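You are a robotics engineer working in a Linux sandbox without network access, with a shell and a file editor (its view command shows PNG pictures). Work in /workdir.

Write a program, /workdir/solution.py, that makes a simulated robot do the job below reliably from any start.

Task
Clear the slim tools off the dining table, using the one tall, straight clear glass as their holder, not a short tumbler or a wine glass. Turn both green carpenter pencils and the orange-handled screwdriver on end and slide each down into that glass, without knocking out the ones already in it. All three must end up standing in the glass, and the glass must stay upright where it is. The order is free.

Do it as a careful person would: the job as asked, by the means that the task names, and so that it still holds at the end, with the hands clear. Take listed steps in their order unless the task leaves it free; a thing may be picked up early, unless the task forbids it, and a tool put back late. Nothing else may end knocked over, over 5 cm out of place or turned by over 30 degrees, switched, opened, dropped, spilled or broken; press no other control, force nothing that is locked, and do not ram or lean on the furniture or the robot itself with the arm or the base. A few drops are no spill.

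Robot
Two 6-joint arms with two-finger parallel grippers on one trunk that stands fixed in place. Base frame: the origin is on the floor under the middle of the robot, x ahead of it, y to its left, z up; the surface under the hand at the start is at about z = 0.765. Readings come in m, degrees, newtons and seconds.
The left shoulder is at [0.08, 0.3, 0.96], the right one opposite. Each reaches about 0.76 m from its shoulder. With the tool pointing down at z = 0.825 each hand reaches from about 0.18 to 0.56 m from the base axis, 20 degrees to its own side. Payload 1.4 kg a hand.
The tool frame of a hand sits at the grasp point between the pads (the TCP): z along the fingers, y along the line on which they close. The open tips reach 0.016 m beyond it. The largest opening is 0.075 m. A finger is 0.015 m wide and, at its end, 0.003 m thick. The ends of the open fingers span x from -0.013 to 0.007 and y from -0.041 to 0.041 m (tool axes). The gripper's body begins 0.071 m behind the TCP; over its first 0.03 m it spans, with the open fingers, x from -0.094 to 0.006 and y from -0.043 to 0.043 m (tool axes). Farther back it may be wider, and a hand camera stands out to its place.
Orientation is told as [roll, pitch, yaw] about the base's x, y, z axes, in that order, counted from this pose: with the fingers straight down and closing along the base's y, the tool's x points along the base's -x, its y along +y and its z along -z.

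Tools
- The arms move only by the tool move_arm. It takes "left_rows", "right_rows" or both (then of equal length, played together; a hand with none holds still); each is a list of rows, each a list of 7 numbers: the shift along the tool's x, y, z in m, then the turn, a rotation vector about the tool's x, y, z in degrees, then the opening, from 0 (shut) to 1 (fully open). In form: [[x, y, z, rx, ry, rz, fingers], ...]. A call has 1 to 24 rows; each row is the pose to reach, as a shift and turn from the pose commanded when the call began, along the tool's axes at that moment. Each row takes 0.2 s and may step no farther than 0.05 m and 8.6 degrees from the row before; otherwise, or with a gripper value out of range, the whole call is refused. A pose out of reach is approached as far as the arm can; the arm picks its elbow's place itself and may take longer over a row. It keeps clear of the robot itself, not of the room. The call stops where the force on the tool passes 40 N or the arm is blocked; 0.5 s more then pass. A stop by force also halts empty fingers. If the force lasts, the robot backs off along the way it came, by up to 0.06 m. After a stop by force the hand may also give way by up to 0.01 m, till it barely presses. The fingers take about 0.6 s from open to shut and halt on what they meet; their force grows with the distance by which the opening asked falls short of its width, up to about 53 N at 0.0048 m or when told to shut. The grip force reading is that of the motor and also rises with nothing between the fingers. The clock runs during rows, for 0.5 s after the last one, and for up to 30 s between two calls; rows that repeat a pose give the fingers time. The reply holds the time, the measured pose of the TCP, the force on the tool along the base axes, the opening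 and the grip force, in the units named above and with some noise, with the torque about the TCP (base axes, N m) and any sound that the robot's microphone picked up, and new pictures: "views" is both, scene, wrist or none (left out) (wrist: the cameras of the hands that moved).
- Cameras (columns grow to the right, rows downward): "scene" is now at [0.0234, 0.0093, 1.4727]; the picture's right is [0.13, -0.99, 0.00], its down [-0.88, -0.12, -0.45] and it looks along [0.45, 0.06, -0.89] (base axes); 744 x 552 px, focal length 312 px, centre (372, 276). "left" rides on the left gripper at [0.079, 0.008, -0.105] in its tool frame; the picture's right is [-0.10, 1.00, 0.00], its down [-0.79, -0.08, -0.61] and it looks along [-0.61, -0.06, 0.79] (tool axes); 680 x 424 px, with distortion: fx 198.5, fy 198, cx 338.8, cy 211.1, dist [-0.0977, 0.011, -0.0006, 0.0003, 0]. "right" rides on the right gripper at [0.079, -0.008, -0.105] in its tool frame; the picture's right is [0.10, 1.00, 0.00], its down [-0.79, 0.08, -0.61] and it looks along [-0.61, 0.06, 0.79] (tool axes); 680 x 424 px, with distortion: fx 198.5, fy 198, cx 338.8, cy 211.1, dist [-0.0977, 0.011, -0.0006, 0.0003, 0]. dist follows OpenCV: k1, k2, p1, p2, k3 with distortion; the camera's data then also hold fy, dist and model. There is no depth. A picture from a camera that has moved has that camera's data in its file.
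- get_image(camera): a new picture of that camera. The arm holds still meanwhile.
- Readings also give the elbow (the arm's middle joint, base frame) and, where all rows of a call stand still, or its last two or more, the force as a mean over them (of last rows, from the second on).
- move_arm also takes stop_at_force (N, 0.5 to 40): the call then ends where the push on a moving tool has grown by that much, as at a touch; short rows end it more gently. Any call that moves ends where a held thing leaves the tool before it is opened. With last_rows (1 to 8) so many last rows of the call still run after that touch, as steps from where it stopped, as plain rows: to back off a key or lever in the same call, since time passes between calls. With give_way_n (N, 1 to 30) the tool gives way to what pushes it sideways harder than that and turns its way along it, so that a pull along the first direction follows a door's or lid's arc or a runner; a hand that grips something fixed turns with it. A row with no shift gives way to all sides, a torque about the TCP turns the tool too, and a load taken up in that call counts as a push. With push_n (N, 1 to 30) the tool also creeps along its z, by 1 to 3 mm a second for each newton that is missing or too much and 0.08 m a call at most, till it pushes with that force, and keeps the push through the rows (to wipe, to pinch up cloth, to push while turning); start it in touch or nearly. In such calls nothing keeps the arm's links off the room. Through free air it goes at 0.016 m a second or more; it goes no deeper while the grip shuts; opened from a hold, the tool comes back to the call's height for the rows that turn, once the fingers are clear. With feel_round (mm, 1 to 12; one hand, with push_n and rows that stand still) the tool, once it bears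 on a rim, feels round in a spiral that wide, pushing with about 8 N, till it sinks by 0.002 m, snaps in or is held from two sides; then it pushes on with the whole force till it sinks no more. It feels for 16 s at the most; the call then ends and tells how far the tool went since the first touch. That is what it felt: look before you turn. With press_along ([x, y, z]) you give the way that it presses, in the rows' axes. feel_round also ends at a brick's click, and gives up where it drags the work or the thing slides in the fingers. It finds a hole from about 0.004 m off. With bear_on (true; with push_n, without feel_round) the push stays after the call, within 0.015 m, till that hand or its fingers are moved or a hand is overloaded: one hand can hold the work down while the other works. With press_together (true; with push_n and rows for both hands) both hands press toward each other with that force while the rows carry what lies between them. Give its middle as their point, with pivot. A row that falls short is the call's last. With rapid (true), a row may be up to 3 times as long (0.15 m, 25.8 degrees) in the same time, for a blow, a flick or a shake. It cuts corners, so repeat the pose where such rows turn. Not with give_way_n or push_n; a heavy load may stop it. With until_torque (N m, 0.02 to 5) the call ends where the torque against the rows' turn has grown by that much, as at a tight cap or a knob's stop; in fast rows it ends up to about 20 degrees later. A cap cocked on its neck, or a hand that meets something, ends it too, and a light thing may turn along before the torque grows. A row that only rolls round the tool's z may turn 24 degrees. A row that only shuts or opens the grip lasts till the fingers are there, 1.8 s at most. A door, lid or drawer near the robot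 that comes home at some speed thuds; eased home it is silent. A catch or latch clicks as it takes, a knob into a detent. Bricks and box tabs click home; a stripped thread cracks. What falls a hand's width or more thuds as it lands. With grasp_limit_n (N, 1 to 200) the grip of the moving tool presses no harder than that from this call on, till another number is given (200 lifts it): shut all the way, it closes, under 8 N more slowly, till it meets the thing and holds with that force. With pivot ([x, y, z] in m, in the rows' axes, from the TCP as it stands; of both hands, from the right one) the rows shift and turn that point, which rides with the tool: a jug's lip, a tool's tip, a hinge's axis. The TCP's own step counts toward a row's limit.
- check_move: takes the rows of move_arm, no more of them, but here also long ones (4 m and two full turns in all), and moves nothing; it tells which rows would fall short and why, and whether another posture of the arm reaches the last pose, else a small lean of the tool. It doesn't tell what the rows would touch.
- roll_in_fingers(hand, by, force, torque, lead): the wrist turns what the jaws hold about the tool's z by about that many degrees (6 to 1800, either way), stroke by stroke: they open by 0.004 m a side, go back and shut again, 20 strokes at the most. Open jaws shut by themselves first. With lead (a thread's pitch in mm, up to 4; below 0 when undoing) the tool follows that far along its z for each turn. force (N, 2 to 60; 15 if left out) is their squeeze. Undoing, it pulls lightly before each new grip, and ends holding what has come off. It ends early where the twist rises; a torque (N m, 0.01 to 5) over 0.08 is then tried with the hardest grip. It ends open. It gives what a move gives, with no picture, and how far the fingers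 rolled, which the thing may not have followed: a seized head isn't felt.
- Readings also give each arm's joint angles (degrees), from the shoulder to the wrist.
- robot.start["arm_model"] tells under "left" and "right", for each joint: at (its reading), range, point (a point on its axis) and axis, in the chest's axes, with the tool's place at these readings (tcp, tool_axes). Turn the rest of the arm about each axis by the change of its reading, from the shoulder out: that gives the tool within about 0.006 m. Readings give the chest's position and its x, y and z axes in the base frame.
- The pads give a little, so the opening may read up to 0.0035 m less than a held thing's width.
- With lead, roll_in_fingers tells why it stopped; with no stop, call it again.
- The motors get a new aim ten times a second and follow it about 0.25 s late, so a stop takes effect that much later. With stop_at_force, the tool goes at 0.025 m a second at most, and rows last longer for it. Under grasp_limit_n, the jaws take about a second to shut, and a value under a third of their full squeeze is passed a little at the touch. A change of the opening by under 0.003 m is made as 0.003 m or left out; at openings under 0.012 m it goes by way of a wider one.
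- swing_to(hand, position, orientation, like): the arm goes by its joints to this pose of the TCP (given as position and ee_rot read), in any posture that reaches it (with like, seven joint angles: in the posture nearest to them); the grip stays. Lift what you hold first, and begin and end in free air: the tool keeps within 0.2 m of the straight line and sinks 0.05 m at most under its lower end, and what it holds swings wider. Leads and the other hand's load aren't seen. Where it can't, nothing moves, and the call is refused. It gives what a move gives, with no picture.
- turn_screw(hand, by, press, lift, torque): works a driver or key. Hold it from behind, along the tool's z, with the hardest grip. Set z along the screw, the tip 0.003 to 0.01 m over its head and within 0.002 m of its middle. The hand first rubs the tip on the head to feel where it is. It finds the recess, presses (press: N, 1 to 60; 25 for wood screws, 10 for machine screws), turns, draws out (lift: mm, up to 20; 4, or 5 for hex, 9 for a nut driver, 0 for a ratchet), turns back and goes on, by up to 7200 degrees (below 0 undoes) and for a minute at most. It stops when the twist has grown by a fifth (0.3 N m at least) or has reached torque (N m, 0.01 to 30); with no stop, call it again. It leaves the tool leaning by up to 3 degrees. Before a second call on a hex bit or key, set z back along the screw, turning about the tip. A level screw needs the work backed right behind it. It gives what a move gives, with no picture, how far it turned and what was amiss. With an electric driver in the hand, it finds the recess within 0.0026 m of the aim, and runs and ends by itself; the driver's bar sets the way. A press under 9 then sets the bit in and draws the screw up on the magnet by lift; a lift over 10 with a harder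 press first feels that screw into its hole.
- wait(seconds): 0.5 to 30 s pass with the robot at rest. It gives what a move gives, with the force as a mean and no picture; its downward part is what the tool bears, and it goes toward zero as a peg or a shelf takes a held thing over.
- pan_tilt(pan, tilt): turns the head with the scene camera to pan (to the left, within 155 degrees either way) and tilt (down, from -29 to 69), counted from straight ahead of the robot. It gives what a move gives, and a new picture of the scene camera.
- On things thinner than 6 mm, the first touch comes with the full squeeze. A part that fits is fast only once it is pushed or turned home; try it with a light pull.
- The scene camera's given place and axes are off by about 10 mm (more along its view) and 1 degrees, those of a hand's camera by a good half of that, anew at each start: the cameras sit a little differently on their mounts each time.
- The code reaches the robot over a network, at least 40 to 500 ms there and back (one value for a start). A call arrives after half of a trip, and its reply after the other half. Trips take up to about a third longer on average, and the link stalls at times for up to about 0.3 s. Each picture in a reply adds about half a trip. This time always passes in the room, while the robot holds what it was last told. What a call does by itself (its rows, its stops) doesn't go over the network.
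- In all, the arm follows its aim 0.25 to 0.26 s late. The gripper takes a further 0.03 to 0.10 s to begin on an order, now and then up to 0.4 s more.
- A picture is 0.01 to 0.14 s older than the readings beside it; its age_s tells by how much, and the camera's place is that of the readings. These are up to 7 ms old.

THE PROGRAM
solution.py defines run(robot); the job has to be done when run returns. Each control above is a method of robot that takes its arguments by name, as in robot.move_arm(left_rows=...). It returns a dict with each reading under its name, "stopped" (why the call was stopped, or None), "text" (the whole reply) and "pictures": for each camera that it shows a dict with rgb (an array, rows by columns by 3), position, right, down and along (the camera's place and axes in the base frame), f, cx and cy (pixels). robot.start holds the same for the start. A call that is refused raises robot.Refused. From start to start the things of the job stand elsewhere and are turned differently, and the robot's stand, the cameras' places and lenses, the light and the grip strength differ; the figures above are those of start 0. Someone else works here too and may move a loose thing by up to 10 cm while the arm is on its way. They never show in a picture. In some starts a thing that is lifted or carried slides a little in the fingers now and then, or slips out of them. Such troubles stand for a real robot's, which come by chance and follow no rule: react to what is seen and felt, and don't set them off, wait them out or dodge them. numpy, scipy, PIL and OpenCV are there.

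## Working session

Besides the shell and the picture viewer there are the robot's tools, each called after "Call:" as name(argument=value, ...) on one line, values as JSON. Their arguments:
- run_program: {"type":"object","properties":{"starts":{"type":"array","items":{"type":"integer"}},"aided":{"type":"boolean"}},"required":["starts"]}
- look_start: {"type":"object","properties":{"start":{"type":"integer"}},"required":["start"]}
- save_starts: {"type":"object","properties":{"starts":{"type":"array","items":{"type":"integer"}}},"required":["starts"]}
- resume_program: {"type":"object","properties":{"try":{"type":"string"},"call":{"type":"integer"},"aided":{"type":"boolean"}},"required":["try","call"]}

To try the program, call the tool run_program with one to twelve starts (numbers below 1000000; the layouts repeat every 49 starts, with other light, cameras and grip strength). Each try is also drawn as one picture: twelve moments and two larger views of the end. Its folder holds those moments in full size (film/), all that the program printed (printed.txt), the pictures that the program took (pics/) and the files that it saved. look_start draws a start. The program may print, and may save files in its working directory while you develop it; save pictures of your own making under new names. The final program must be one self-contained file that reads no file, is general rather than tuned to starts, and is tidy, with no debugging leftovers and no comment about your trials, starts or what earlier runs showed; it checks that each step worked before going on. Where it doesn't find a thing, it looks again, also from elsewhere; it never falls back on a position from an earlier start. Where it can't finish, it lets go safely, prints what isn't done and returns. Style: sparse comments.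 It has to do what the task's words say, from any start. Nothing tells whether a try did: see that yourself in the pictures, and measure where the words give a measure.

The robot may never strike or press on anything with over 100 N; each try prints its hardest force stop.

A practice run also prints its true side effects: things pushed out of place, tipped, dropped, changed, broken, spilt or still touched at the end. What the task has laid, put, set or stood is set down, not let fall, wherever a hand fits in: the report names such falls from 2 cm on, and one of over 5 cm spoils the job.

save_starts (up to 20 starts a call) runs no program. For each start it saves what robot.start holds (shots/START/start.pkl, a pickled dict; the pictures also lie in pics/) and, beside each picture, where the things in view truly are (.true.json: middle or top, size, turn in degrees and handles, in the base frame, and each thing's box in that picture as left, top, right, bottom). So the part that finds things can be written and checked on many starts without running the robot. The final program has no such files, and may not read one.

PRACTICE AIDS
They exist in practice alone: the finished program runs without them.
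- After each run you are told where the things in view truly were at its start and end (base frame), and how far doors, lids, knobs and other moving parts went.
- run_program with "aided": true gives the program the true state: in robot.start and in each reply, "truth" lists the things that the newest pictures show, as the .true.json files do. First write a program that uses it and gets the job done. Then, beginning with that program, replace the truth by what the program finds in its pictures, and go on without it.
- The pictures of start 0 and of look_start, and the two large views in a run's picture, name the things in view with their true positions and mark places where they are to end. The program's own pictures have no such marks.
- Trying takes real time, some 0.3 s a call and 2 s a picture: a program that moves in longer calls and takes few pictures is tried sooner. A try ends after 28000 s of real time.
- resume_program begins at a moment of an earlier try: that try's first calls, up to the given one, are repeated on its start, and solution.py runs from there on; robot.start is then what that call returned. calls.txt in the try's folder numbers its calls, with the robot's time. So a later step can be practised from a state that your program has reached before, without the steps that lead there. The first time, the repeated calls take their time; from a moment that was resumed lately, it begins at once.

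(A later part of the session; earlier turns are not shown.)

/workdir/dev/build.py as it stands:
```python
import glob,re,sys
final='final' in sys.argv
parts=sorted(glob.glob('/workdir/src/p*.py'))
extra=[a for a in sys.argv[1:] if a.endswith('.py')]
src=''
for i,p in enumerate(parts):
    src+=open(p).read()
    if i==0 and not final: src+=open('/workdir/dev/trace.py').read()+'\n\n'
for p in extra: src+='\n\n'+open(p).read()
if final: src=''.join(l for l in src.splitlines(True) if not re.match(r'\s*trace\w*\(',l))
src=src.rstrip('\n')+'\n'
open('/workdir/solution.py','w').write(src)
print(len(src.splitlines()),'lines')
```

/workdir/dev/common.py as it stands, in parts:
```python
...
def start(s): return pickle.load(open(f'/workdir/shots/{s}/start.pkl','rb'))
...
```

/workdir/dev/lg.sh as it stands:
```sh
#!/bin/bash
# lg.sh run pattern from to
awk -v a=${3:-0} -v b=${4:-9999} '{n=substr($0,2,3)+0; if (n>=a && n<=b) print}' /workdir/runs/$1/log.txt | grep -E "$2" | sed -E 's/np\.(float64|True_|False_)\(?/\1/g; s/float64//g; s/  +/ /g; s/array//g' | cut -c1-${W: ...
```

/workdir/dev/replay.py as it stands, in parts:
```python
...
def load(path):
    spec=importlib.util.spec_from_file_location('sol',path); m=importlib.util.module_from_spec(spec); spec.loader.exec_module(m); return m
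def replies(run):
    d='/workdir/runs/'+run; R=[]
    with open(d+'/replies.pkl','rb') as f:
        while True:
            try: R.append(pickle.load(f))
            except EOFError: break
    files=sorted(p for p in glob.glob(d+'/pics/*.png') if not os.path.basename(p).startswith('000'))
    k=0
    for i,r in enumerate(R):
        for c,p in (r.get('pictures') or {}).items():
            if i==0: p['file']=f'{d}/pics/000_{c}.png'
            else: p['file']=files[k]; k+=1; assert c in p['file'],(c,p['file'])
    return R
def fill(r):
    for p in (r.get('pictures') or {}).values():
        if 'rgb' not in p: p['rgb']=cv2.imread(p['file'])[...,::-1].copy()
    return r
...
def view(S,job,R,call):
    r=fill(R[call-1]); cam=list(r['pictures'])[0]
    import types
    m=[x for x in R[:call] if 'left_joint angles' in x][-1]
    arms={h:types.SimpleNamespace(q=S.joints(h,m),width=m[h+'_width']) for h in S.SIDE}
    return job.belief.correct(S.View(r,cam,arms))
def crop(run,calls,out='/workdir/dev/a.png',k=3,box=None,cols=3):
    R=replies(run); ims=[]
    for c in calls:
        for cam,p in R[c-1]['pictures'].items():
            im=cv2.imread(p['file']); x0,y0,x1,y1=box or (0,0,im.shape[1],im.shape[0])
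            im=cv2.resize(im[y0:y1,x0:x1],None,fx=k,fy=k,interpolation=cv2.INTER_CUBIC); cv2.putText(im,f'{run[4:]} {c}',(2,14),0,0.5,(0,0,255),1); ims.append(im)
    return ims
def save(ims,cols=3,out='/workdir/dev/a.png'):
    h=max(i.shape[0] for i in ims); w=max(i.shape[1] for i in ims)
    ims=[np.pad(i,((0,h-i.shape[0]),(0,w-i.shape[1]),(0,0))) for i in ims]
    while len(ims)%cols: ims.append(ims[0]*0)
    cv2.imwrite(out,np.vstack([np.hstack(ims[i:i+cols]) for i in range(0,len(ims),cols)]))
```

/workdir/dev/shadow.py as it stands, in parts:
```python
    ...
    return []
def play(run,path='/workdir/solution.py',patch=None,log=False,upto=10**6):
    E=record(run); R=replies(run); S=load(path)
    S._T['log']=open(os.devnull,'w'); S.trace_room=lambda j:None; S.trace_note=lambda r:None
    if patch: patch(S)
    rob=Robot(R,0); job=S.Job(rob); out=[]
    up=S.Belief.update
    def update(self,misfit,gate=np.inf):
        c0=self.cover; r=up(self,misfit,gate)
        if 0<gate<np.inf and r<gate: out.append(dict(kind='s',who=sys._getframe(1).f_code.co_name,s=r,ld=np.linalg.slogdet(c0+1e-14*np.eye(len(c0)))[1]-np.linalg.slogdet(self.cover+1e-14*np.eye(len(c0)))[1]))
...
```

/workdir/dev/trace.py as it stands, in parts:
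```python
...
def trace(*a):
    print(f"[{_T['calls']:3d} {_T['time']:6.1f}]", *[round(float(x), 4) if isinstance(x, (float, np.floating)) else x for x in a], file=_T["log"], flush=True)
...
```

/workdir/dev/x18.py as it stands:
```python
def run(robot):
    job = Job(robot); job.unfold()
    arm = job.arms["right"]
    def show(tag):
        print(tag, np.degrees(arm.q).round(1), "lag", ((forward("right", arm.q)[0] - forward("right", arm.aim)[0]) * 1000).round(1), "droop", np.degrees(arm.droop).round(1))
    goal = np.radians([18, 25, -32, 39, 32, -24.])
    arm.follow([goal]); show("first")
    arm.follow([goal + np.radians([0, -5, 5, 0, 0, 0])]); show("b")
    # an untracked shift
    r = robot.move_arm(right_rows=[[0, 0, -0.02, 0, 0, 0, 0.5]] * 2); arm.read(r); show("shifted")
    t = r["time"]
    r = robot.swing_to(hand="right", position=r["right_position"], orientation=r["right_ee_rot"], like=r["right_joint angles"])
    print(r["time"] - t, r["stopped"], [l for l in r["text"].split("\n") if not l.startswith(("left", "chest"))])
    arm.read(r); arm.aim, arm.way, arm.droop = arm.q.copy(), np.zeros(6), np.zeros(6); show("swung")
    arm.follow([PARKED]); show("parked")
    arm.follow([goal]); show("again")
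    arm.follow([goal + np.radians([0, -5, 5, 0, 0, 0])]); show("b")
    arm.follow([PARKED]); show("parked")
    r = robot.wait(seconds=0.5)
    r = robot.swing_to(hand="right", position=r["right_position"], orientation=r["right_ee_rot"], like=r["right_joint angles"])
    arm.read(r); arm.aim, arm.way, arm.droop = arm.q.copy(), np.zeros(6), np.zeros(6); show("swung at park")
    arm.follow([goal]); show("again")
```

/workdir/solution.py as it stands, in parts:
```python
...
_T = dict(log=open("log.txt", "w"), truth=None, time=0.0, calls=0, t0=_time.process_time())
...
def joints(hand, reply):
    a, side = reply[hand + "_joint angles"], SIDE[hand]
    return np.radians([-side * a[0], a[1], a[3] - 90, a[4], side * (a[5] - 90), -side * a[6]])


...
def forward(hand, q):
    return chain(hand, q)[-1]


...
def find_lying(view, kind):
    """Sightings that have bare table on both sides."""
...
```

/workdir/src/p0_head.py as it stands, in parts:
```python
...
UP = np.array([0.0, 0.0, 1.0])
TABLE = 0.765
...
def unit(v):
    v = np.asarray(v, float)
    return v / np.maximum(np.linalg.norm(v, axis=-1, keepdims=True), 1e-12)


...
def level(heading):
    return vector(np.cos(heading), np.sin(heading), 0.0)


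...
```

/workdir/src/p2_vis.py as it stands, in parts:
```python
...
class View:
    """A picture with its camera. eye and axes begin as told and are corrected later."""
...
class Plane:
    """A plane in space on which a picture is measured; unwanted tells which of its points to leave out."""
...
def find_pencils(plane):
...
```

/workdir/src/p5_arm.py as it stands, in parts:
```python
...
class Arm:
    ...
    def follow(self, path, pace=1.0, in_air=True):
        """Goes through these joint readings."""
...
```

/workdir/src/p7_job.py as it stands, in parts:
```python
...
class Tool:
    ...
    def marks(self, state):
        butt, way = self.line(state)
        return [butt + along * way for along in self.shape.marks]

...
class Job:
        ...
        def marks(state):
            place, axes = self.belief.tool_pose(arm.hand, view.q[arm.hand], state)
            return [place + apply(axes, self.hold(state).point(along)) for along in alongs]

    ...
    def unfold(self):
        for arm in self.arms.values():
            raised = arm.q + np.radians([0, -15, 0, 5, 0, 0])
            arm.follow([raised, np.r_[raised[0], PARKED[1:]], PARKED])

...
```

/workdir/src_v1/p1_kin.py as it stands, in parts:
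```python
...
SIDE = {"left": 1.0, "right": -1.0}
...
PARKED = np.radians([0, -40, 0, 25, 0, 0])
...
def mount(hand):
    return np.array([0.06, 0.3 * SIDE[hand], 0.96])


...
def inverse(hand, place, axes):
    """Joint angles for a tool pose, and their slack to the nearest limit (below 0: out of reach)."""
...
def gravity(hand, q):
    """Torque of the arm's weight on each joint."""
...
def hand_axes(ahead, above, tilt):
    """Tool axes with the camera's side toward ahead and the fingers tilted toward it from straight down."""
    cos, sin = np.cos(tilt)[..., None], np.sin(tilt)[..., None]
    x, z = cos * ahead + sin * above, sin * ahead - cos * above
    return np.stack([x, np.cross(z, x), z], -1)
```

```bash
cd /workdir; W=190 dev/lg.sh 014_start25 "PLAN|look|move|PLACED|lying pen" 26 46 | cut -c1-190
```

```text
[ 28 88.3] lying pencil [(([ 0.326, -0.492]), True_, 1.0), (([ 0.486, -0.237]), True_, 1.6)] [(249.3, 0, 0), (2.6, 1, 1)]
[ 28 88.3] PLACED pencil 1 [ 0.3256 -0.4921 0.7685]
[ 28 88.3] look scene {'pencil 2', 'pencil 1', 'glass', 'screwdriver 3'} | pencil 1: [-5. 1.] -1d | pencil 2: [-8. -2.] -1d | screwdriver 3: [ 0. -3.] -2d | glass [-6. -3.]
[ 28 88.3] lying pencil [(([ 0.325, -0.49 ]), True_, 1.0), (([ 0.485, -0.236]), True_, 1.4)] [(0.4, 0, 0), (1.0, 1, 1)]
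[ 28 88.3] look scene {'pencil 2', 'pencil 1', 'glass', 'screwdriver 3'} | pencil 1: [-5. 2.] -1d | pencil 2: [-8. -2.] -1d | screwdriver 3: [ 0. -3.] -2d | glass [-6. -3.]
[ 28 88.3] lying pencil [(([ 0.325, -0.494]), False_, 0.0), (([ 0.487, -0.237]), True_, 1.7)] [(4.2, 0, 0), (1.1, 1, 1)]
[ 28 88.3] look scene {'pencil 2', 'pencil 1', 'glass', 'screwdriver 3'} | pencil 1: [-5. 2.] -1d | pencil 2: [-7. -2.] -1d | screwdriver 3: [ 1. -3.] -2d | glass [-6. -4.]
[ 28 88.3] PLAN pencil 2 Plan(cost=3.7776891282309446), hand='right', grip=Grip(at=0.012, side=1, tilt=0, lean=0, skew=0, cost=1.6), target=None)
[ 29 98.6] move r [ 0.523 -0.233 0.996] lag [-1. -2.4 4.5] q [ 8. 38. -40. 71. -2. 10.] w 0.075 F [-6.7, -1.1, -4.0] 
[ 30 98.6] lying pencil [(([ 0.486, -0.236]), True_, 1.6)] [(0.6, 1, 0)]
[ 30 98.6] look scene {'pencil 2', 'glass', 'screwdriver 3'} | pencil 1: [-5. 2.] -1d | pencil 2: [-7. -2.] -1d | screwdriver 3: [ 1. -3.] -2d | glass [-6. -4.]
[ 31 98.6] lying pencil [(([ 0.465, -0.239]), False_, 0.0)] [(13.5, 1, 0)]
[ 31 98.6] look right {'pencil 2', 'glass', 'screwdriver 3'} | pencil 1: [-7. -0.] -1d | pencil 2: [-8. -5.] -1d | screwdriver 3: [ 2. -6.] -2d | glass [-5. -7.]
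[ 31 98.6] PLAN pencil 2 Plan(cost=3.5952234159073826), hand='right', grip=Grip(at=0.012, side=1, tilt=0, lean=0, skew=0, cost=1.6), target=None)
[ 32 103.0] move r [ 0.552 -0.236 0.842] lag [8.4 1.1 1.7] q [ 7. 68. -61. 77. -2. 12.] w 0.035 F [-14.5, -1.3, -1.0] 
[ 33 103.0] lying pencil [(([ 0.513, -0.24 ]), True_, 2.0)] [(135.8, 1, 0)]
[ 33 103.0] PLACED pencil 2 [ 0.5126 -0.2401 0.7685]
[ 33 103.0] look right {'pencil 2'} | pencil 1: [-6. 2.] -1d | pencil 2: [16. -4.] -1d | screwdriver 3: [ 1. -5.] -2d | glass [-6. -6.]
[ 33 103.0] PLAN pencil 2 Plan(cost=2.9230772920471586), hand='right', grip=Grip(at=0.065, side=1, tilt=0, lean=0, skew=0, cost=0.0), target=(([ 0.4672, -0.3056, 0.7685]), ([-0.3827, 0.9239,
[ 34 110.9] move r [ 0.509 -0.231 0.853] lag [ 0.7 -2. -1.8] q [ 8. 54. -35. 69. -2. 13.] w 0.035 F [9.5, 1.4, 1.4] 
[ 35 110.9] lying pencil [(([ 0.453, -0.239]), True_, 2.0)] [(566.9, 1, 0)]
[ 35 110.9] PLACED pencil 2 [ 0.4526 -0.2387 0.7685]
[ 35 110.9] look right {'pencil 2'} | pencil 1: [-7. 0.] -1d | pencil 2: [-36. -6.] -0d | screwdriver 3: [ 1. -6.] -2d | glass [-5. -6.]
[ 35 110.9] PLAN pencil 2 Plan(cost=2.739163449919733), hand='right', grip=Grip(at=0.012, side=1, tilt=0, lean=0, skew=0, cost=1.6), target=None)
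[ 36 113.7] move r [ 0.514 -0.237 0.847] lag [1.6 4.7 9.1] q [ 7. 54. -34. 66. -2. 12.] w 0.035 F [0.8, 0.9, 2.4] 
[ 37 113.7] lying pencil [(([ 0.486, -0.241]), True_, 2.0)] [(185.9, 1, 0)]
[ 37 113.7] PLACED pencil 2 [ 0.486 -0.2406 0.7685]
[ 37 113.7] look right {'pencil 2'} | pencil 1: [-7. 0.] -1d | pencil 2: [-6. -7.] -1d | screwdriver 3: [ 1. -6.] -2d | glass [-5. -6.]
[ 37 113.7] PLAN pencil 2 Plan(cost=3.873725600883011), hand='right', grip=Grip(at=0.012, side=1, tilt=0, lean=0, skew=0, cost=1.6), target=None)
[ 38 117.1] move r [ 0.559 -0.24 0.843] lag [15.3 3.4 4. ] q [ 6. 69. -63. 77. -2. 12.] w 0.035 F [-0.1, 0.5, -0.2] 
[ 39 117.1] lying pencil [(([ 0.512, -0.239]), True_, 2.0)] [(118.9, 1, 0)]
[ 39 117.1] PLACED pencil 2 [ 0.5117 -0.2392 0.7685]
[ 39 117.1] look right {'pencil 2'} | pencil 1: [-6. 1.] -1d | pencil 2: [14. -5.] -1d | screwdriver 3: [ 1. -5.] -2d | glass [-5. -6.]
[ 39 117.1] PLAN pencil 2 Plan(cost=2.916008533603586), hand='right', grip=Grip(at=0.065, side=1, tilt=0, lean=0, skew=0, cost=0.0), target=(([ 0.4672, -0.3056, 0.7685]), ([-0.3827, 0.9239, 
[ 40 124.3] move r [ 0.51 -0.232 0.853] lag [ 2.9 -2. -0.4] q [ 8. 55. -37. 70. -2. 14.] w 0.035 F [9.3, 0.9, 2.3] 
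[ 41 124.3] lying pencil [(([ 0.453, -0.239]), True_, 2.0)] [(505.2, 1, 0)]
[ 41 124.3] PLACED pencil 2 [ 0.4531 -0.2392 0.7685]
[ 41 124.3] look right {'pencil 2'} | pencil 1: [-7. 1.] -1d | pencil 2: [-36. -5.] -0d | screwdriver 3: [ 1. -5.] -2d | glass [-5. -6.]
[ 41 124.3] PLAN pencil 2 Plan(cost=2.7397521236718254), hand='right', grip=Grip(at=0.012, side=1, tilt=0, lean=0, skew=0, cost=1.6), target=None)
[ 42 126.6] move r [ 0.51 -0.24 0.839] lag [-3.5 1.9 -6.3] q [ 7. 54. -34. 66. -2. 12.] w 0.035 F [4.4, 1.6, -0.5] 
[ 43 126.6] lying pencil [(([ 0.485, -0.24 ]), True_, 2.0)] [(172.6, 1, 0)]
[ 43 126.6] PLACED pencil 2 [ 0.4855 -0.2403 0.7685]
[ 43 126.6] look right {'pencil 2'} | pencil 1: [-7. 1.] -1d | pencil 2: [-7. -6.] -1d | screwdriver 3: [ 1. -5.] -2d | glass [-5. -6.]
[ 43 126.6] PLAN pencil 2 Plan(cost=3.783503231911611), hand='right', grip=Grip(at=0.012, side=1, tilt=0, lean=0, skew=0, cost=1.6), target=None)
[ 44 130.3] move r [ 0.55 -0.237 0.848] lag [ 2.2 3. -0.2] q [ 7. 67. -60. 78. -2. 12.] w 0.035 F [-9.9, -1.2, -1.4] 
[ 45 130.3] lying pencil [(([ 0.506, -0.239]), True_, 2.0)] [(79.5, 1, 0)]
[ 45 130.3] PLACED pencil 2 [ 0.5064 -0.2393 0.7685]
[ 45 130.3] look right {'pencil 2'} | pencil 1: [-6. 1.] -1d | pencil 2: [10. -5.] -1d | screwdriver 3: [ 1. -5.] -2d | glass [-5. -6.]
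[ 46 136.8] move r [ 0.298 -0.304 1.388] lag [ 0. -2.8 -0.6] q [ -2. -40. -2. 27. 2. -0.] w 0.035 F [0.0, 2.7, 2.5] 
```

```bash
cd /workdir; cat > /tmp/c1.py <<'E'
import sys; sys.path.insert(0,'/workdir/dev')
from replay import *
save(crop('014_start25',[33,35,37,39],k=1.2,box=(170,0,510,300)),cols=4)
R=replies('014_start25')
for c in range(32,40):
    r=R[c-1]; print(c,r.get('time'),r.get('right_position'),r.get('right_ee_rot'),[(p['position'],p.get('age_s')) for p in r['pictures'].values()],[t['centre'] for t in r['truth'] if 'pencil' in t['name']])
E
OMP_NUM_THREADS=1 python3 /tmp/c1.py
```

```text
32 103.0 [0.5518, -0.2363, 0.8426] [-0.6, -5.7, -5.3] [] [[0.482, -0.232, 0.768], [0.335, -0.484, 0.768]]
33 None None None [(array([ 0.4632, -0.2349,  0.9395]), 0.048)] [[0.482, -0.232, 0.768], [0.335, -0.484, 0.768]]
34 110.9 [0.5087, -0.2307, 0.8526] [-1.2, -3.3, -5.1] [] [[0.482, -0.232, 0.768], [0.335, -0.484, 0.768]]
35 None None None [(array([ 0.4242, -0.2289,  0.9534]), 0.029)] [[0.482, -0.232, 0.768], [0.335, -0.484, 0.768]]
36 113.7 [0.5141, -0.2371, 0.8467] [-1.2, -4.4, -5.0] [] [[0.482, -0.232, 0.768], [0.335, -0.484, 0.768]]
37 None None None [(array([ 0.4275, -0.2352,  0.9453]), 0.053)] [[0.482, -0.232, 0.768], [0.335, -0.484, 0.768]]
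38 117.1 [0.5588, -0.24, 0.843] [-0.5, -7.1, -5.3] [] [[0.482, -0.232, 0.768], [0.335, -0.484, 0.768]]
39 None None None [(array([ 0.466 , -0.2387,  0.9351]), 0.04)] [[0.482, -0.232, 0.768], [0.335, -0.484, 0.768]]
```

View /workdir/dev/a.png

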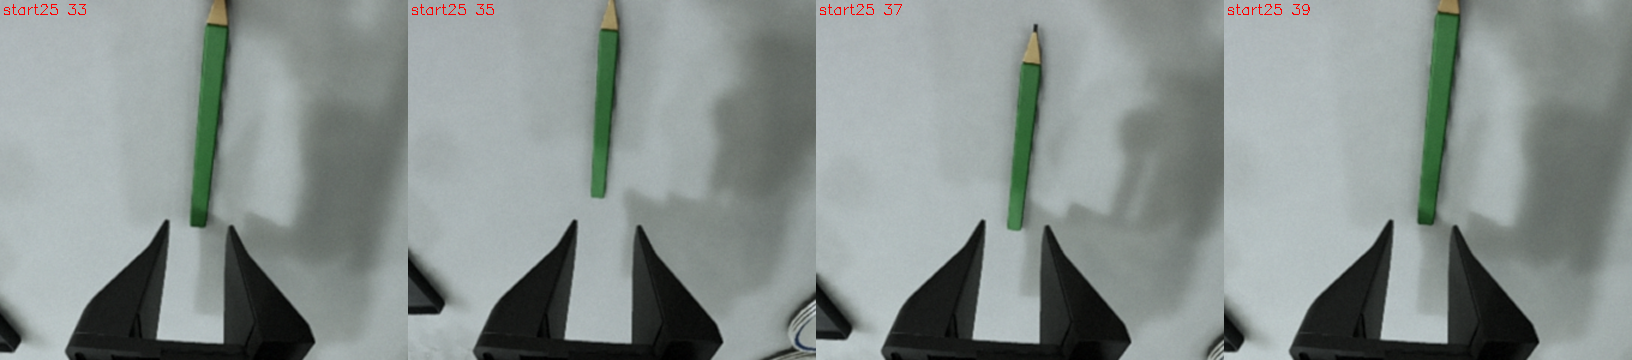

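```bash
cd /workdir; cat > dev/x19.py <<'E'
def run(robot):
    job = Job(robot); job.unfold()
    ts = [t for t in robot.start["truth"] if "pencil" in t["name"]]
    t = min(ts, key=lambda t: abs(np.hypot(t["centre"][0] - 0.08, abs(t["centre"][1]) - 0.3) - 0.33))
    c = np.array(t["centre"]); hand = "left" if c[1] > 0 else "right"; arm = job.arms[hand]
    out = unit((c - mount(hand)) * (1, 1, 0))
    q0 = inverse(hand, c + 0.03 * out + 0.12 * UP, hand_axes(-out, UP, np.array(0.0)))[0]
    print(hand, c, np.degrees(q0))
    arm.follow([np.r_[q0[0], PARKED[1:]], q0])
    def look(tag):
        reply = robot.get_image(camera=hand); v = View(reply, hand, job.arms)
        ss = list(find_pencils(Plane(v, (TABLE + 0.0035) * UP, UP)))
        if not ss: return print(tag, "none")
        s = min(ss, key=lambda s: np.linalg.norm(s.marks.mean(0) - c))
        w = level(np.radians(t["yaw"])); d = s.marks.mean(0) - (c - 0.0105 * w)
        u = s.marks[1] - s.marks[0]; u = u * np.sign(u @ w)
        trace(tag, np.degrees(arm.q).round(1), "pitch", round(np.degrees(arm.q[1:4].sum()), 1), "g", gravity(hand, arm.q)[3:].round(2), "out", round(d @ out * 1000), "side", round(d @ np.cross(UP, out) * 1000), "ang", round(np.degrees(np.arctan2(np.cross(w, u)[2], w @ u)), 1), s.clear.all())
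    for j, steps in ((3, [-20, -14, -10, -7, -5, -4, -3, -2, 0, 3, 8, 3, 0, -2, -3, -4, -5, -7, -10, -14]), (4, [-14, -8, -4, -2, -1, 0, 1, 2, 4, 8, 14, 8, 4, 2, 0, -2, -4, -8])):
        for d in steps:
            arm.follow([q0 + np.eye(6)[j] * np.radians(d) - (j == 4) * np.eye(6)[3] * 0.2], 0.7); look(f"j{j}")
E
python3 dev/build.py dev/x19.py
```

```text
1721 lines
```

Call:
run_program(starts=[25,0], aided=true)

```text
start 25: the program ran to its end; ended at 71 s after 80 calls; force stops 0; side effects: none; picture: runs/017_start25/film.png
truly, at the start (base frame, m): carpenter pencil middle [0.482, -0.232, 0.768], turned 170.0 degrees; tall glass middle [0.502, -0.021, 0.84], turned 13.0 degrees; carpenter pencil middle [0.34, -0.415, 0.768], turned 63.0 degrees; cross screwdriver middle [0.53, 0.186, 0.78], turned -137.0 degrees; vegetable oil bottle middle [0.6, -0.536, 0.905], turned 101.0 degrees; lid middle [0.6, -0.536, 1.036], turned 101.0 degrees; elderflower bottle middle [0.6, -0.624, 0.918], turned 109.0 degrees; lid middle [0.6, -0.624, 1.06], turned 109.0 degrees; blue-rimmed plate middle [0.785, 0.15, 0.786], turned 89.0 degrees; blue-rimmed plate middle [0.784, 0.15, 0.78], turned 91.0 degrees; blue-rimmed plate middle [0.784, 0.151, 0.773], turned 91.0 degrees; bottle tray middle [0.6, -0.67, 0.775], turned 90.0 degrees
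truly, at the end (base frame, m): carpenter pencil middle [0.482, -0.232, 0.768], turned 170.0 degrees; tall glass middle [0.502, -0.021, 0.84], turned 13.0 degrees; carpenter pencil middle [0.34, -0.415, 0.768], turned 63.0 degrees; cross screwdriver middle [0.53, 0.186, 0.78], turned -137.0 degrees; vegetable oil bottle middle [0.6, -0.536, 0.905], turned 101.0 degrees; elderflower bottle middle [0.6, -0.624, 0.918], turned 109.0 degrees; lid middle [0.6, -0.536, 1.036], turned 101.0 degrees; bottle tray middle [0.6, -0.67, 0.775], turned 90.0 degrees; lid middle [0.6, -0.624, 1.06], turned 109.0 degrees; condiment bottle middle [0.6, -0.712, 0.885], turned 85.0 degrees; lid middle [0.6, -0.712, 0.996], turned 85.0 degrees; balsamic bottle middle [0.6, -0.8, 0.913], turned 80.0 degrees; lid middle [0.6, -0.8, 1.05], turned 80.0 degrees; wine glass middle [0.838, -0.517, 0.852], turned 93.0 degrees
right [ 0.34  -0.415  0.768] [-22.3287  25.6488   4.1497  60.2015   0.      -0.    ]

start 0: the program ran to its end; ended at 74 s after 80 calls; force stops 0; side effects: none; picture: runs/017_start0/film.png
truly, at the start (base frame, m): carpenter pencil middle [0.249, -0.041, 0.768], turned -12.0 degrees; tall glass middle [0.377, 0.213, 0.84], turned 84.0 degrees; carpenter pencil middle [0.286, -0.272, 0.768], turned -42.0 degrees; cross screwdriver middle [0.398, 0.379, 0.78], turned -1.0 degrees; vegetable oil bottle middle [0.55, -0.586, 0.905], turned 101.0 degrees; lid middle [0.55, -0.586, 1.036], turned 101.0 degrees; elderflower bottle middle [0.55, -0.674, 0.918], turned 109.0 degrees; blue-rimmed plate middle [0.735, 0.1, 0.786], turned 89.0 degrees; blue-rimmed plate middle [0.734, 0.1, 0.78], turned 91.0 degrees; blue-rimmed plate middle [0.734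, 0.101, 0.773], turned 91.0 degrees
truly, at the end (base frame, m): carpenter pencil middle [0.249, -0.041, 0.768], turned -12.0 degrees; tall glass middle [0.377, 0.213, 0.84], turned 84.0 degrees; carpenter pencil middle [0.286, -0.272, 0.768], turned -42.0 degrees; cross screwdriver middle [0.398, 0.379, 0.78], turned -1.0 degrees; blue-rimmed plate middle [0.735, 0.1, 0.786], turned 89.0 degrees; blue-rimmed plate middle [0.734, 0.1, 0.78], turned 91.0 degrees; blue-rimmed plate middle [0.734, 0.101, 0.773], turned 91.0 degrees
right [ 0.249 -0.041  0.768] [53.8807 29.4985 -1.6313 62.1327  0.     -0.    ]
```

```bash
cd /workdir; python3 dev/build.py; for r in 017_start25 017_start0; do grep -E "\] j[34]" runs/$r/log.txt | sed -E 's/^\[[^]]*\] //; s/  +/ /g; s/\[ ?-?[0-9.]+ -?[0-9.]+ -?[0-9.]+ /[/' | cut -c1-110; echo; done
```

```text
1699 lines
j3 [39.9 0.7 0.2] pitch 69.9 g [ 0.44 -0.01 -0. ] out 57 side 203 ang -65.8 False
j3 [46.4 -0.3 -0.2] pitch 76.0 g [0.28 0. 0. ] out 8 side -21 ang 5.1 True
j3 [50.1 0.1 0.1] pitch 79.8 g [ 0.18 -0. -0. ] out 7 side -18 ang 5.4 True
j3 [53.6 0.1 0. ] pitch 83.5 g [ 0.08 -0. -0. ] out 7 side -17 ang 5.8 True
j3 [55.1 -0. 0. ] pitch 84.9 g [ 0.04 -0. 0. ] out 7 side -16 ang 6.0 True
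j3 [56. -0.1 0. ] pitch 85.9 g [0.01 0. 0. ] out 6 side -16 ang 5.9 True
j3 [57.2 -0. 0. ] pitch 87.0 g [-0.01 0. 0. ] out 6 side -16 ang 5.8 True
j3 [58.4 -0. 0. ] pitch 88.2 g [-0.05 -0. -0. ] out 5 side -15 ang 5.9 True
j3 [60. -0. 0.1] pitch 89.8 g [-0.09 -0. -0. ] out 5 side -14 ang 5.9 True
j3 [63.2 -0. 0. ] pitch 92.5 g [-0.16 0. 0. ] out 4 side -14 ang 5.7 True
j3 [69. -0. -0.4] pitch 98.9 g [-0.33 0. -0. ] out 2 side -9 ang 5.9 True
j3 [62.8 -0. 0.4] pitch 92.7 g [-0.17 -0. 0. ] out 4 side -12 ang 6.0 True
j3 [60.2 -0. 0. ] pitch 89.3 g [-0.08 0. 0. ] out 6 side -14 ang 6.0 True
j3 [58.1 -0. 0. ] pitch 88.4 g [-0.05 -0. -0. ] out 5 side -15 ang 5.9 True
j3 [57. -0. -0.3] pitch 86.8 g [-0.01 0. 0. ] out 6 side -16 ang 5.8 True
j3 [56. -0. 0.2] pitch 86.0 g [ 0.01 -0. -0. ] out 7 side -15 ang 5.9 True
j3 [55.3 -0. -0.2] pitch 85.1 g [0.04 0. 0. ] out 7 side -17 ang 5.7 True
j3 [53.1 -0. 0.3] pitch 82.9 g [ 0.1 -0. -0. ] out 7 side -17 ang 5.7 True
j3 [50.1 -0. -0.2] pitch 79.6 g [0.19 0. 0. ] out 8 side -18 ang 5.7 True
j3 [46.5 0.1 0.3] pitch 76.8 g [ 0.26 -0. -0. ] out 8 side -20 ang 5.2 True
j4 [48.6 -14.2 -0.3] pitch 78.2 g [0.22 0.15 0.02] out 2 side -21 ang 5.3 True
j4 [49.2 -7.9 0.3] pitch 78.8 g [0.21 0.08 0.01] out 4 side -21 ang 5.2 True
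j4 [48.5 -4.3 -0.1] pitch 78.5 g [0.21 0.05 0.01] out 6 side -19 ang 5.6 True
j4 [48.9 -1.6 -0.1] pitch 78.7 g [0.21 0.02 0. ] out 7 side -20 ang 5.3 True
j4 [48.4 -1.3 0.1] pitch 78.2 g [0.22 0.01 0. ] out 7 side -18 ang 5.5 True
j4 [48.9 0.2 -0.1] pitch 78.7 g [ 0.21 -0. -0. ] out 8 side -20 ang 5.4 True
j4 [48.8 1. -0.1] pitch 78.5 g [ 0.21 -0.01 -0. ] out 8 side -18 ang 5.4 True
j4 [48.5 1.8 0.4] pitch 78.6 g [ 0.21 -0.02 -0. ] out 8 side -18 ang 5.5 True
j4 [49.2 4.2 -0.4] pitch 78.9 g [ 0.2 -0.04 -0.01] out 10 side -19 ang 5.4 True
j4 [48.3 7.9 0.1] pitch 77.9 g [ 0.23 -0.08 -0.01] out 11 side -18 ang 5.4 True
j4 [49. 13.9 -0.1] pitch 79.2 g [ 0.19 -0.15 -0.02] out 13 side -17 ang 5.3 True
j4 [48.7 8.1 0.3] pitch 78.0 g [ 0.23 -0.09 -0.01] out 11 side -18 ang 5.3 True
j4 [48.8 3.9 -0.2] pitch 78.3 g [ 0.22 -0.04 -0.01] out 9 side -19 ang 5.5 True
j4 [48.7 2.2 0.2] pitch 78.4 g [ 0.22 -0.02 -0. ] out 8 side -19 ang 5.4 True
j4 [48.6 -0. -0.2] pitch 78.9 g [0.2 0. 0. ] out 8 side -19 ang 5.5 True
j4 [49. -1.9 0. ] pitch 78.7 g [0.21 0.02 0. ] out 7 side -20 ang 5.5 True
j4 [48.2 -4.1 0.2] pitch 78.1 g [0.23 0.04 0.01] out 6 side -21 ang 5.4 True
j4 [49.1 -8.1 -0.3] pitch 78.9 g [0.2 0.09 0.01] out 5 side -20 ang 5.5 True

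j3 [42.2 -1. 0.5] pitch 69.9 g [0.44 0.01 0. ] out 43 side -8 ang -0.7 False
j3 [48.1 0.2 -0.2] pitch 76.3 g [ 0.27 -0. -0. ] out 34 side 6 ang 2.3 True
j3 [52.4 0.1 0.1] pitch 79.6 g [ 0.19 -0. -0. ] out 32 side 5 ang 2.3 True
j3 [54.8 -0.1 0.1] pitch 83.5 g [0.08 0. 0. ] out 30 side 5 ang 2.6 True
j3 [57.2 -0.1 -0.1] pitch 84.8 g [0.04 0. 0. ] out 30 side 6 ang 2.8 True
j3 [58.3 0.1 -0.1] pitch 86.3 g [ 0. -0. -0.] out 30 side 6 ang 2.8 True
j3 [59.2 0.1 0.2] pitch 87.0 g [-0.01 -0. -0. ] out 29 side 6 ang 2.7 True
j3 [60.3 -0.3 0. ] pitch 88.2 g [-0.05 0. 0. ] out 29 side 6 ang 2.8 True
j3 [62.1 0.3 -0.3] pitch 89.9 g [-0.09 -0. -0. ] out 28 side 5 ang 2.7 True
j3 [64.9 -0. 0.1] pitch 92.8 g [-0.17 -0. 0. ] out 26 side 6 ang 2.9 True
j3 [70.2 -0. 0. ] pitch 97.9 g [-0.31 -0. 0. ] out 24 side 6 ang 3.1 True
j3 [65.1 -0.2 0.1] pitch 93.2 g [-0.18 0. 0. ] out 26 side 6 ang 3.0 True
j3 [61.9 0.1 0.1] pitch 89.4 g [-0.08 -0. -0. ] out 30 side 6 ang 2.6 True
j3 [59.9 0.2 -0.2] pitch 88.1 g [-0.04 -0. -0. ] out 29 side 6 ang 2.8 True
j3 [59.2 -0.4 0.3] pitch 87.1 g [-0.02 0. 0. ] out 29 side 6 ang 2.7 True
j3 [58. 0.3 -0.2] pitch 85.7 g [ 0.02 -0. -0. ] out 30 side 5 ang 2.6 True
j3 [57.3 -0.3 0. ] pitch 85.1 g [0.04 0. 0. ] out 30 side 6 ang 2.8 True
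j3 [55.3 0.3 0.2] pitch 83.2 g [ 0.09 -0. -0. ] out 31 side 5 ang 2.6 True
j3 [52.1 -0.4 -0.1] pitch 80.1 g [0.17 0. 0. ] out 32 side 6 ang 2.5 True
j3 [48.2 0.5 -0.3] pitch 76.2 g [ 0.28 -0. -0. ] out 34 side 5 ang 2.1 True
j4 [50.8 -14.1 0.4] pitch 78.1 g [0.22 0.15 0.02] out 32 side 2 ang 2.4 True
j4 [50.6 -8. -0.3] pitch 78.9 g [0.2 0.09 0.01] out 32 side 3 ang 2.4 True
j4 [50.7 -3.9 0.2] pitch 78.4 g [0.22 0.04 0.01] out 33 side 4 ang 2.2 True
j4 [50.2 -2.1 -0.1] pitch 78.3 g [0.22 0.02 0. ] out 33 side 5 ang 2.4 True
j4 [50.9 -1. 0.1] pitch 78.5 g [0.21 0.01 0. ] out 33 side 6 ang 2.3 True
j4 [50.3 0.1 -0.3] pitch 78.3 g [ 0.22 -0. -0. ] out 33 side 5 ang 2.1 True
j4 [51.2 0.8 0.2] pitch 79.2 g [ 0.2 -0.01 -0. ] out 33 side 7 ang 2.4 True
j4 [50.4 2.2 -0.1] pitch 78.4 g [ 0.22 -0.02 -0. ] out 33 side 4 ang 2.1 True
j4 [51.1 3.7 0.2] pitch 78.5 g [ 0.21 -0.04 -0.01] out 34 side 7 ang 2.4 True
j4 [50.2 8. -0.1] pitch 78.2 g [ 0.22 -0.08 -0.01] out 34 side 7 ang 2.2 True
j4 [51.5 14.2 0. ] pitch 78.6 g [ 0.21 -0.15 -0.02] out 34 side 9 ang 2.2 True
j4 [50.4 7.7 -0.1] pitch 78.8 g [ 0.21 -0.08 -0.01] out 33 side 7 ang 2.2 True
j4 [50.8 4.4 0.2] pitch 78.7 g [ 0.21 -0.05 -0.01] out 33 side 5 ang 2.1 True
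j4 [50.8 1.8 -0.2] pitch 78.5 g [ 0.21 -0.02 -0. ] out 34 side 5 ang 2.4 True
j4 [50.1 -0. 0.1] pitch 78.4 g [ 0.22 -0. -0. ] out 33 side 4 ang 2.1 True
j4 [51. -2. -0.1] pitch 78.8 g [0.21 0.02 0. ] out 33 side 4 ang 2.3 True
j4 [50.2 -4. 0.1] pitch 77.9 g [0.23 0.04 0.01] out 33 side 3 ang 2.2 True
j4 [51.2 -7.8 0.1] pitch 79.6 g [0.18 0.08 0.01] out 32 side 3 ang 2.4 True
```

```bash
cd /workdir; cat > /tmp/c1.py <<'E'
import sys; sys.path.insert(0,'/workdir/dev')
from replay import *
import types
S=load('/workdir/solution.py'); S._T['log']=open(os.devnull,'w')
R=replies('014_start25')
for call in (31,33,35,37,39,41,43,45):
    r=fill(R[call-1]); m=[x for x in R[:call] if 'left_joint angles' in x][-1]
    arms={h:types.SimpleNamespace(q=S.joints(h,m),width=m[h+'_width']) for h in S.SIDE}
    v=S.View(r,'right',arms); p,A=S.forward('right',arms['right'].q)
    print(call,[s.marks[:,:2].round(3).tolist() for s in S.find_lying(v,'pencil')], 'cam in tool',((v.eye-p)@A).round(4), (A.T@v.axes[:,2]).round(3), np.degrees(arms['right'].q).round(1), r['pictures']['right']['age_s'])
E
OMP_NUM_THREADS=1 python3 /tmp/c1.py;  W=190 dev/lg.sh 014_start25 "route|fingert" 26 46
```

```text
31 [[[0.57, -0.25], [0.415, -0.235]], [[0.81, -1.035], [0.783, -0.958]]] cam in tool [ 0.0788 -0.0079 -0.1048] [-0.61   0.061  0.79 ] [  8.1  37.7 -39.5  71.3  -2.4  10.5] 0.029
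33 [[[0.593, -0.242], [0.454, -0.23]]] cam in tool [ 0.0784 -0.008  -0.1053] [-0.612  0.06   0.788] [  6.9  68.3 -61.   77.2  -1.7  12.2] 0.048
35 [[[0.521, -0.244], [0.408, -0.235]]] cam in tool [ 0.0783 -0.0077 -0.1052] [-0.611  0.06   0.789] [  8.2  53.8 -35.3  68.6  -1.9  13.2] 0.029
37 [[[0.557, -0.244], [0.432, -0.233]]] cam in tool [ 0.0786 -0.008  -0.1047] [-0.609  0.059  0.791] [  7.5  53.9 -34.3  66.3  -2.1  12.4] 0.053
39 [[[0.591, -0.243], [0.453, -0.231]]] cam in tool [ 0.0807 -0.0084 -0.1024] [-0.598  0.059  0.8  ] [  6.5  69.  -62.7  76.8  -1.9  11.7] 0.04
41 [[[0.522, -0.244], [0.409, -0.235]]] cam in tool [ 0.0788 -0.0079 -0.1044] [-0.609  0.061  0.79 ] [  8.   54.8 -37.1  69.8  -1.8  13.6] 0.042
43 [[[0.558, -0.243], [0.432, -0.232]]] cam in tool [ 0.079  -0.0075 -0.1045] [-0.609  0.061  0.79 ] [  7.3  54.5 -33.5  66.2  -2.2  12.1] 0.034
45 [[[0.585, -0.243], [0.451, -0.231]]] cam in tool [ 0.0788 -0.008  -0.1047] [-0.61  0.06  0.79] [  6.8  67.4 -60.4  77.7  -1.6  12.1] 0.03
[ 28 88.3] route right gap 0.0208 ends 0.0208 0.0484
[ 28 88.3] route right gap 0.0208 ends 0.0208 0.0412
[ 31 98.6] fingertip 1 34.219
[ 31 98.6] fingertip -1 23.6105
[ 31 98.6] route right gap 0.0413 ends 0.0413 0.0479
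[ 33 103.0] route right gap 0.0436 ends 0.0486 0.0436
[ 35 110.9] route right gap 0.0432 ends 0.0432 0.0434
[ 37 113.7] route right gap 0.0432 ends 0.0432 0.0486
[ 39 117.1] route right gap 0.0434 ends 0.0482 0.0434
[ 41 124.3] route right gap 0.0434 ends 0.0436 0.0434
[ 43 126.6] route right gap 0.0434 ends 0.0434 0.0484
[ 45 130.3] route right gap 0.0225 ends 0.0483 0.0225
```

```bash
cd /workdir; cat > /tmp/c1.py <<'E'
import sys; sys.path.insert(0,'/workdir/dev')
from replay import *
save(crop('014_start25',[31,33,35,37],k=1.1),cols=2)
E
OMP_NUM_THREADS=1 python3 /tmp/c1.py; sed -n 28,40p runs/014_start25/calls.txt | cut -c1-250
```

```text
28 98.6 s move_arm
29 98.7 s get_image
30 99.2 s get_image
31 103.0 s move_arm
32 103.2 s get_image
33 110.9 s move_arm
34 111.1 s get_image
35 113.7 s move_arm
36 113.8 s get_image
37 117.1 s move_arm
38 117.3 s get_image
39 124.3 s move_arm
40 124.4 s get_image
```

View /workdir/dev/a.png

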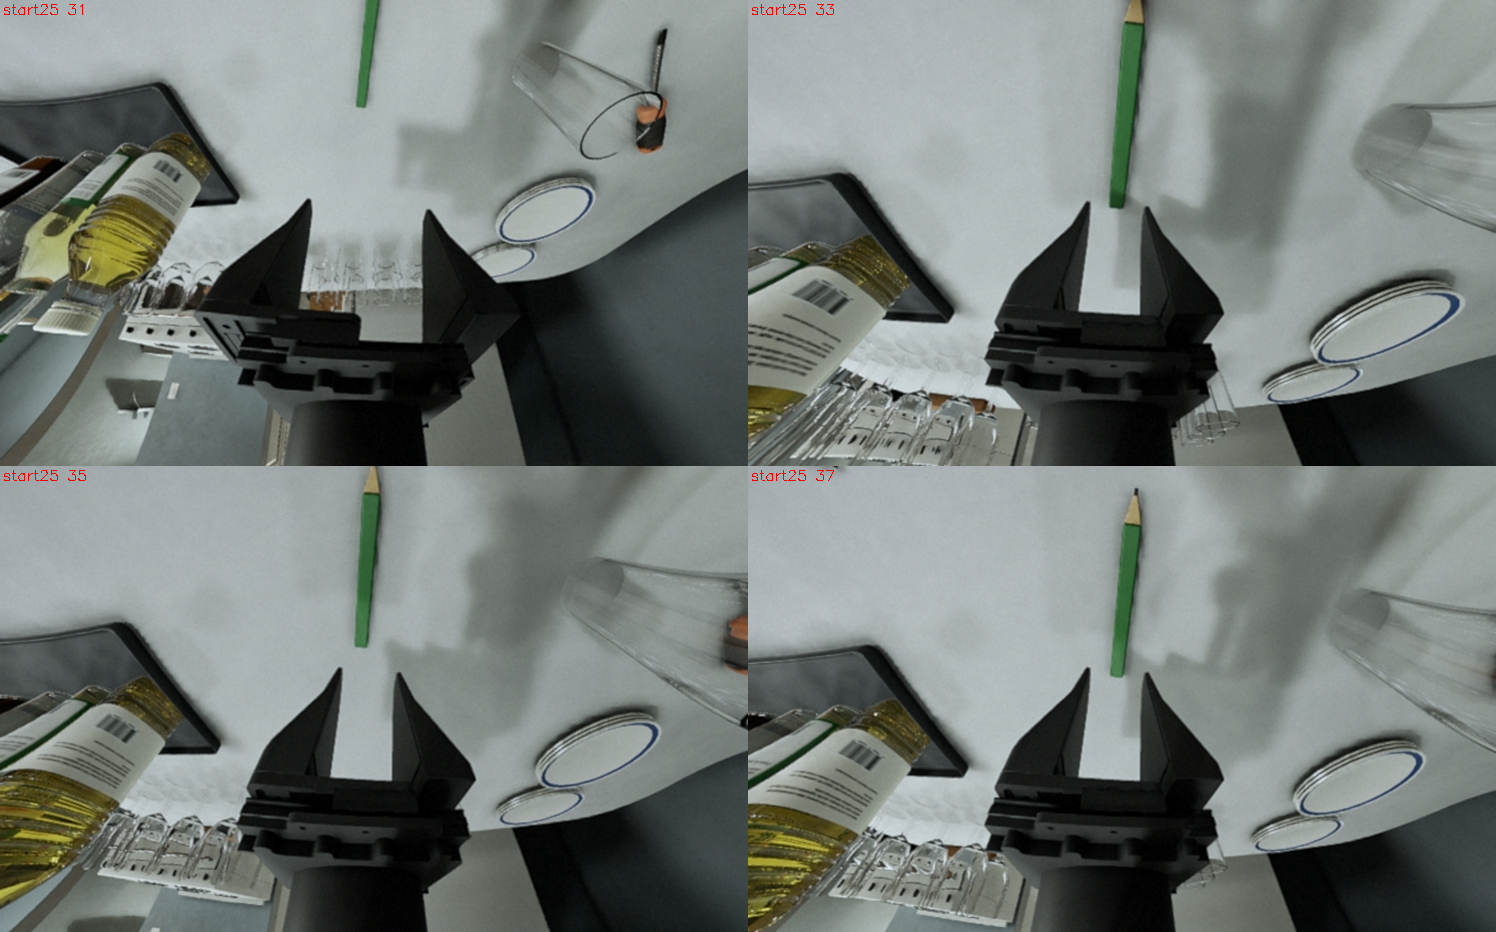

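```bash
cd /workdir; cat > dev/x20.py <<'E'
def run(robot):
    import types
    reply = robot.start
    for k in range(7):
        arms = {h: types.SimpleNamespace(q=joints(h, reply), width=reply[h + "_width"]) for h in SIDE}
        r = robot.get_image(camera="right"); v = View(r, "right", arms)
        print(k, reply["time"], np.degrees(arms["right"].q).round(1), reply["right_force"], reply["right_moment"], [s.marks[:, :2].round(3).tolist() for s in find_lying(v, "pencil")], r["pictures"]["right"]["age_s"])
        if k in (2, 3): reply = robot.wait(seconds=1)
        if k == 4: reply = robot.move_arm(right_rows=[[0, 0, 0, 0, 1, 0, 0.467]] * 2)
        if k == 5: reply = robot.move_arm(right_rows=[[0, 0, 0, 0, -1, 0, 0.467]] * 2)
E
python3 dev/build.py dev/x20.py
```

```text
1711 lines
```

Call:
resume_program(try="014_start25", call=33, aided=true)

```text
start 25: the program ran to its end; ended at 118 s after 11 calls; force stops 0; side effects: none; picture: runs/018_start25/film.png
truly, at the start (base frame, m): carpenter pencil middle [0.482, -0.232, 0.768], turned 170.0 degrees; tall glass middle [0.502, -0.021, 0.84], turned 13.0 degrees; carpenter pencil middle [0.34, -0.415, 0.768], turned 63.0 degrees; cross screwdriver middle [0.53, 0.186, 0.78], turned -137.0 degrees; vegetable oil bottle middle [0.6, -0.536, 0.905], turned 101.0 degrees; lid middle [0.6, -0.536, 1.036], turned 101.0 degrees; elderflower bottle middle [0.6, -0.624, 0.918], turned 109.0 degrees; lid middle [0.6, -0.624, 1.06], turned 109.0 degrees; blue-rimmed plate middle [0.785, 0.15, 0.786], turned 89.0 degrees; blue-rimmed plate middle [0.784, 0.15, 0.78], turned 91.0 degrees; blue-rimmed plate middle [0.784, 0.151, 0.773], turned 91.0 degrees; bottle tray middle [0.6,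 -0.67, 0.775], turned 90.0 degrees
truly, at the end (base frame, m): carpenter pencil middle [0.482, -0.232, 0.768], turned 170.0 degrees; tall glass middle [0.502, -0.021, 0.84], turned 13.0 degrees; carpenter pencil middle [0.335, -0.484, 0.768], turned 63.0 degrees; cross screwdriver middle [0.53, 0.186, 0.78], turned -137.0 degrees; vegetable oil bottle middle [0.6, -0.536, 0.905], turned 101.0 degrees; lid middle [0.6, -0.536, 1.036], turned 101.0 degrees; elderflower bottle middle [0.6, -0.624, 0.918], turned 109.0 degrees; tumbler middle [0.908, -0.206, 0.813], turned 92.0 degrees; tumbler middle [0.911, -0.299, 0.813], turned 96.0 degrees; tumbler middle [0.911, -0.11, 0.813], turned 91.0 degrees; tumbler middle [0.905, -0.39, 0.813], turned 96.0 degrees; wine glass middle [0.838, -0.517, 0.852], turned 93.0 degrees
0 110.9 [  8.2  53.8 -35.3  68.6  -1.9  13.2] [10.0, 1.7, 1.3] [0.01, 0.11, 0.03] [[[0.519, -0.245], [0.407, -0.235]]] 0.042
1 110.9 [  8.2  53.8 -35.3  68.6  -1.9  13.2] [10.0, 1.7, 1.3] [0.01, 0.11, 0.03] [[[0.531, -0.244], [0.416, -0.234]]] 0.035
2 110.9 [  8.2  53.8 -35.3  68.6  -1.9  13.2] [10.0, 1.7, 1.3] [0.01, 0.11, 0.03] [[[0.544, -0.242], [0.423, -0.232]]] 0.028
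3 113.3 [  8.2  53.8 -35.3  68.6  -1.9  13.2] [7.4, 0.6, 1.6] [0.01, 0.05, 0.03] [[[0.559, -0.24], [0.433, -0.23]]] 0.027
4 115.2 [  8.2  53.7 -35.3  68.6  -1.9  13.2] [8.1, 0.3, 0.5] [-0.01, 0.04, 0.04] [[[0.559, -0.24], [0.433, -0.23]]] 0.033
5 116.5 [  8.3  53.7 -36.   69.9  -2.1  13.6] [-5.8, -0.1, -0.5] [0.01, -0.03, 0.04] [[[0.557, -0.24], [0.432, -0.229]]] 0.044
6 117.8 [  8.3  53.8 -35.3  68.9  -2.1  13.6] [3.6, -0.9, -0.2] [0.01, 0.02, 0.0] [[[0.558, -0.24], [0.432, -0.23]]] 0.052
```

```bash
cd /workdir; cat > dev/x21.py <<'E'
def run(robot):
    job = Job(robot); job.unfold()
    ts = [t for t in robot.start["truth"] if "pencil" in t["name"]]
    t = min(ts, key=lambda t: abs(np.hypot(t["centre"][0] - 0.08, abs(t["centre"][1]) - 0.3) - 0.4))
    c = np.array(t["centre"]); hand = "left" if c[1] > 0 else "right"; arm = job.arms[hand]
    out = unit((c - mount(hand)) * (1, 1, 0))
    q0 = inverse(hand, c + 0.02 * out + 0.13 * UP, hand_axes(-out, UP, np.array(0.0)))[0]
    print(hand, c, np.degrees(q0))
    arm.follow([np.r_[q0[0], PARKED[1:]], q0])
    def measure(reply):
        v = View(reply, hand, job.arms)
        ss = list(find_pencils(Plane(v, (TABLE + 0.0035) * UP, UP)))
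        if not ss: return "none"
        s = min(ss, key=lambda s: np.linalg.norm(s.marks.mean(0) - c))
        w = level(np.radians(t["yaw"])); d = s.marks.mean(0) - (c - 0.0105 * w)
        return f"{d @ out * 1000:4.0f},{d @ np.cross(UP, out) * 1000:4.0f},{np.linalg.norm(s.marks[1] - s.marks[0]) * 1000:4.0f}"
    for d in ([0, 0, 0, 0, 0, 0], [0, 0, -25, 0, 0, 0], [0, -20, 0, 0, 0, 0], [0, 0, 0, -30, 0, 0], [0, 14, -26, 8, 0, 0], [0, -14, 20, -8, 0, 0], [0, -20, 20, 0, 0, 0], [15, -10, 0, 0, 0, 0], [0, 0, 0, 0, 25, 0], [0, 0, 0, 0, 0, 40]):
        arm.follow([q0 + np.radians(d)]); robot.wait(seconds=3); arm.follow([q0])
        rs = [robot.get_image(camera=hand)]
        for s in (0.5, 0.5, 2):
            robot.wait(seconds=s); rs.append(robot.get_image(camera=hand))
        trace("T", d, " | ".join(measure(r) for r in rs))
E
python3 dev/build.py dev/x21.py
```

```text
1723 lines
```

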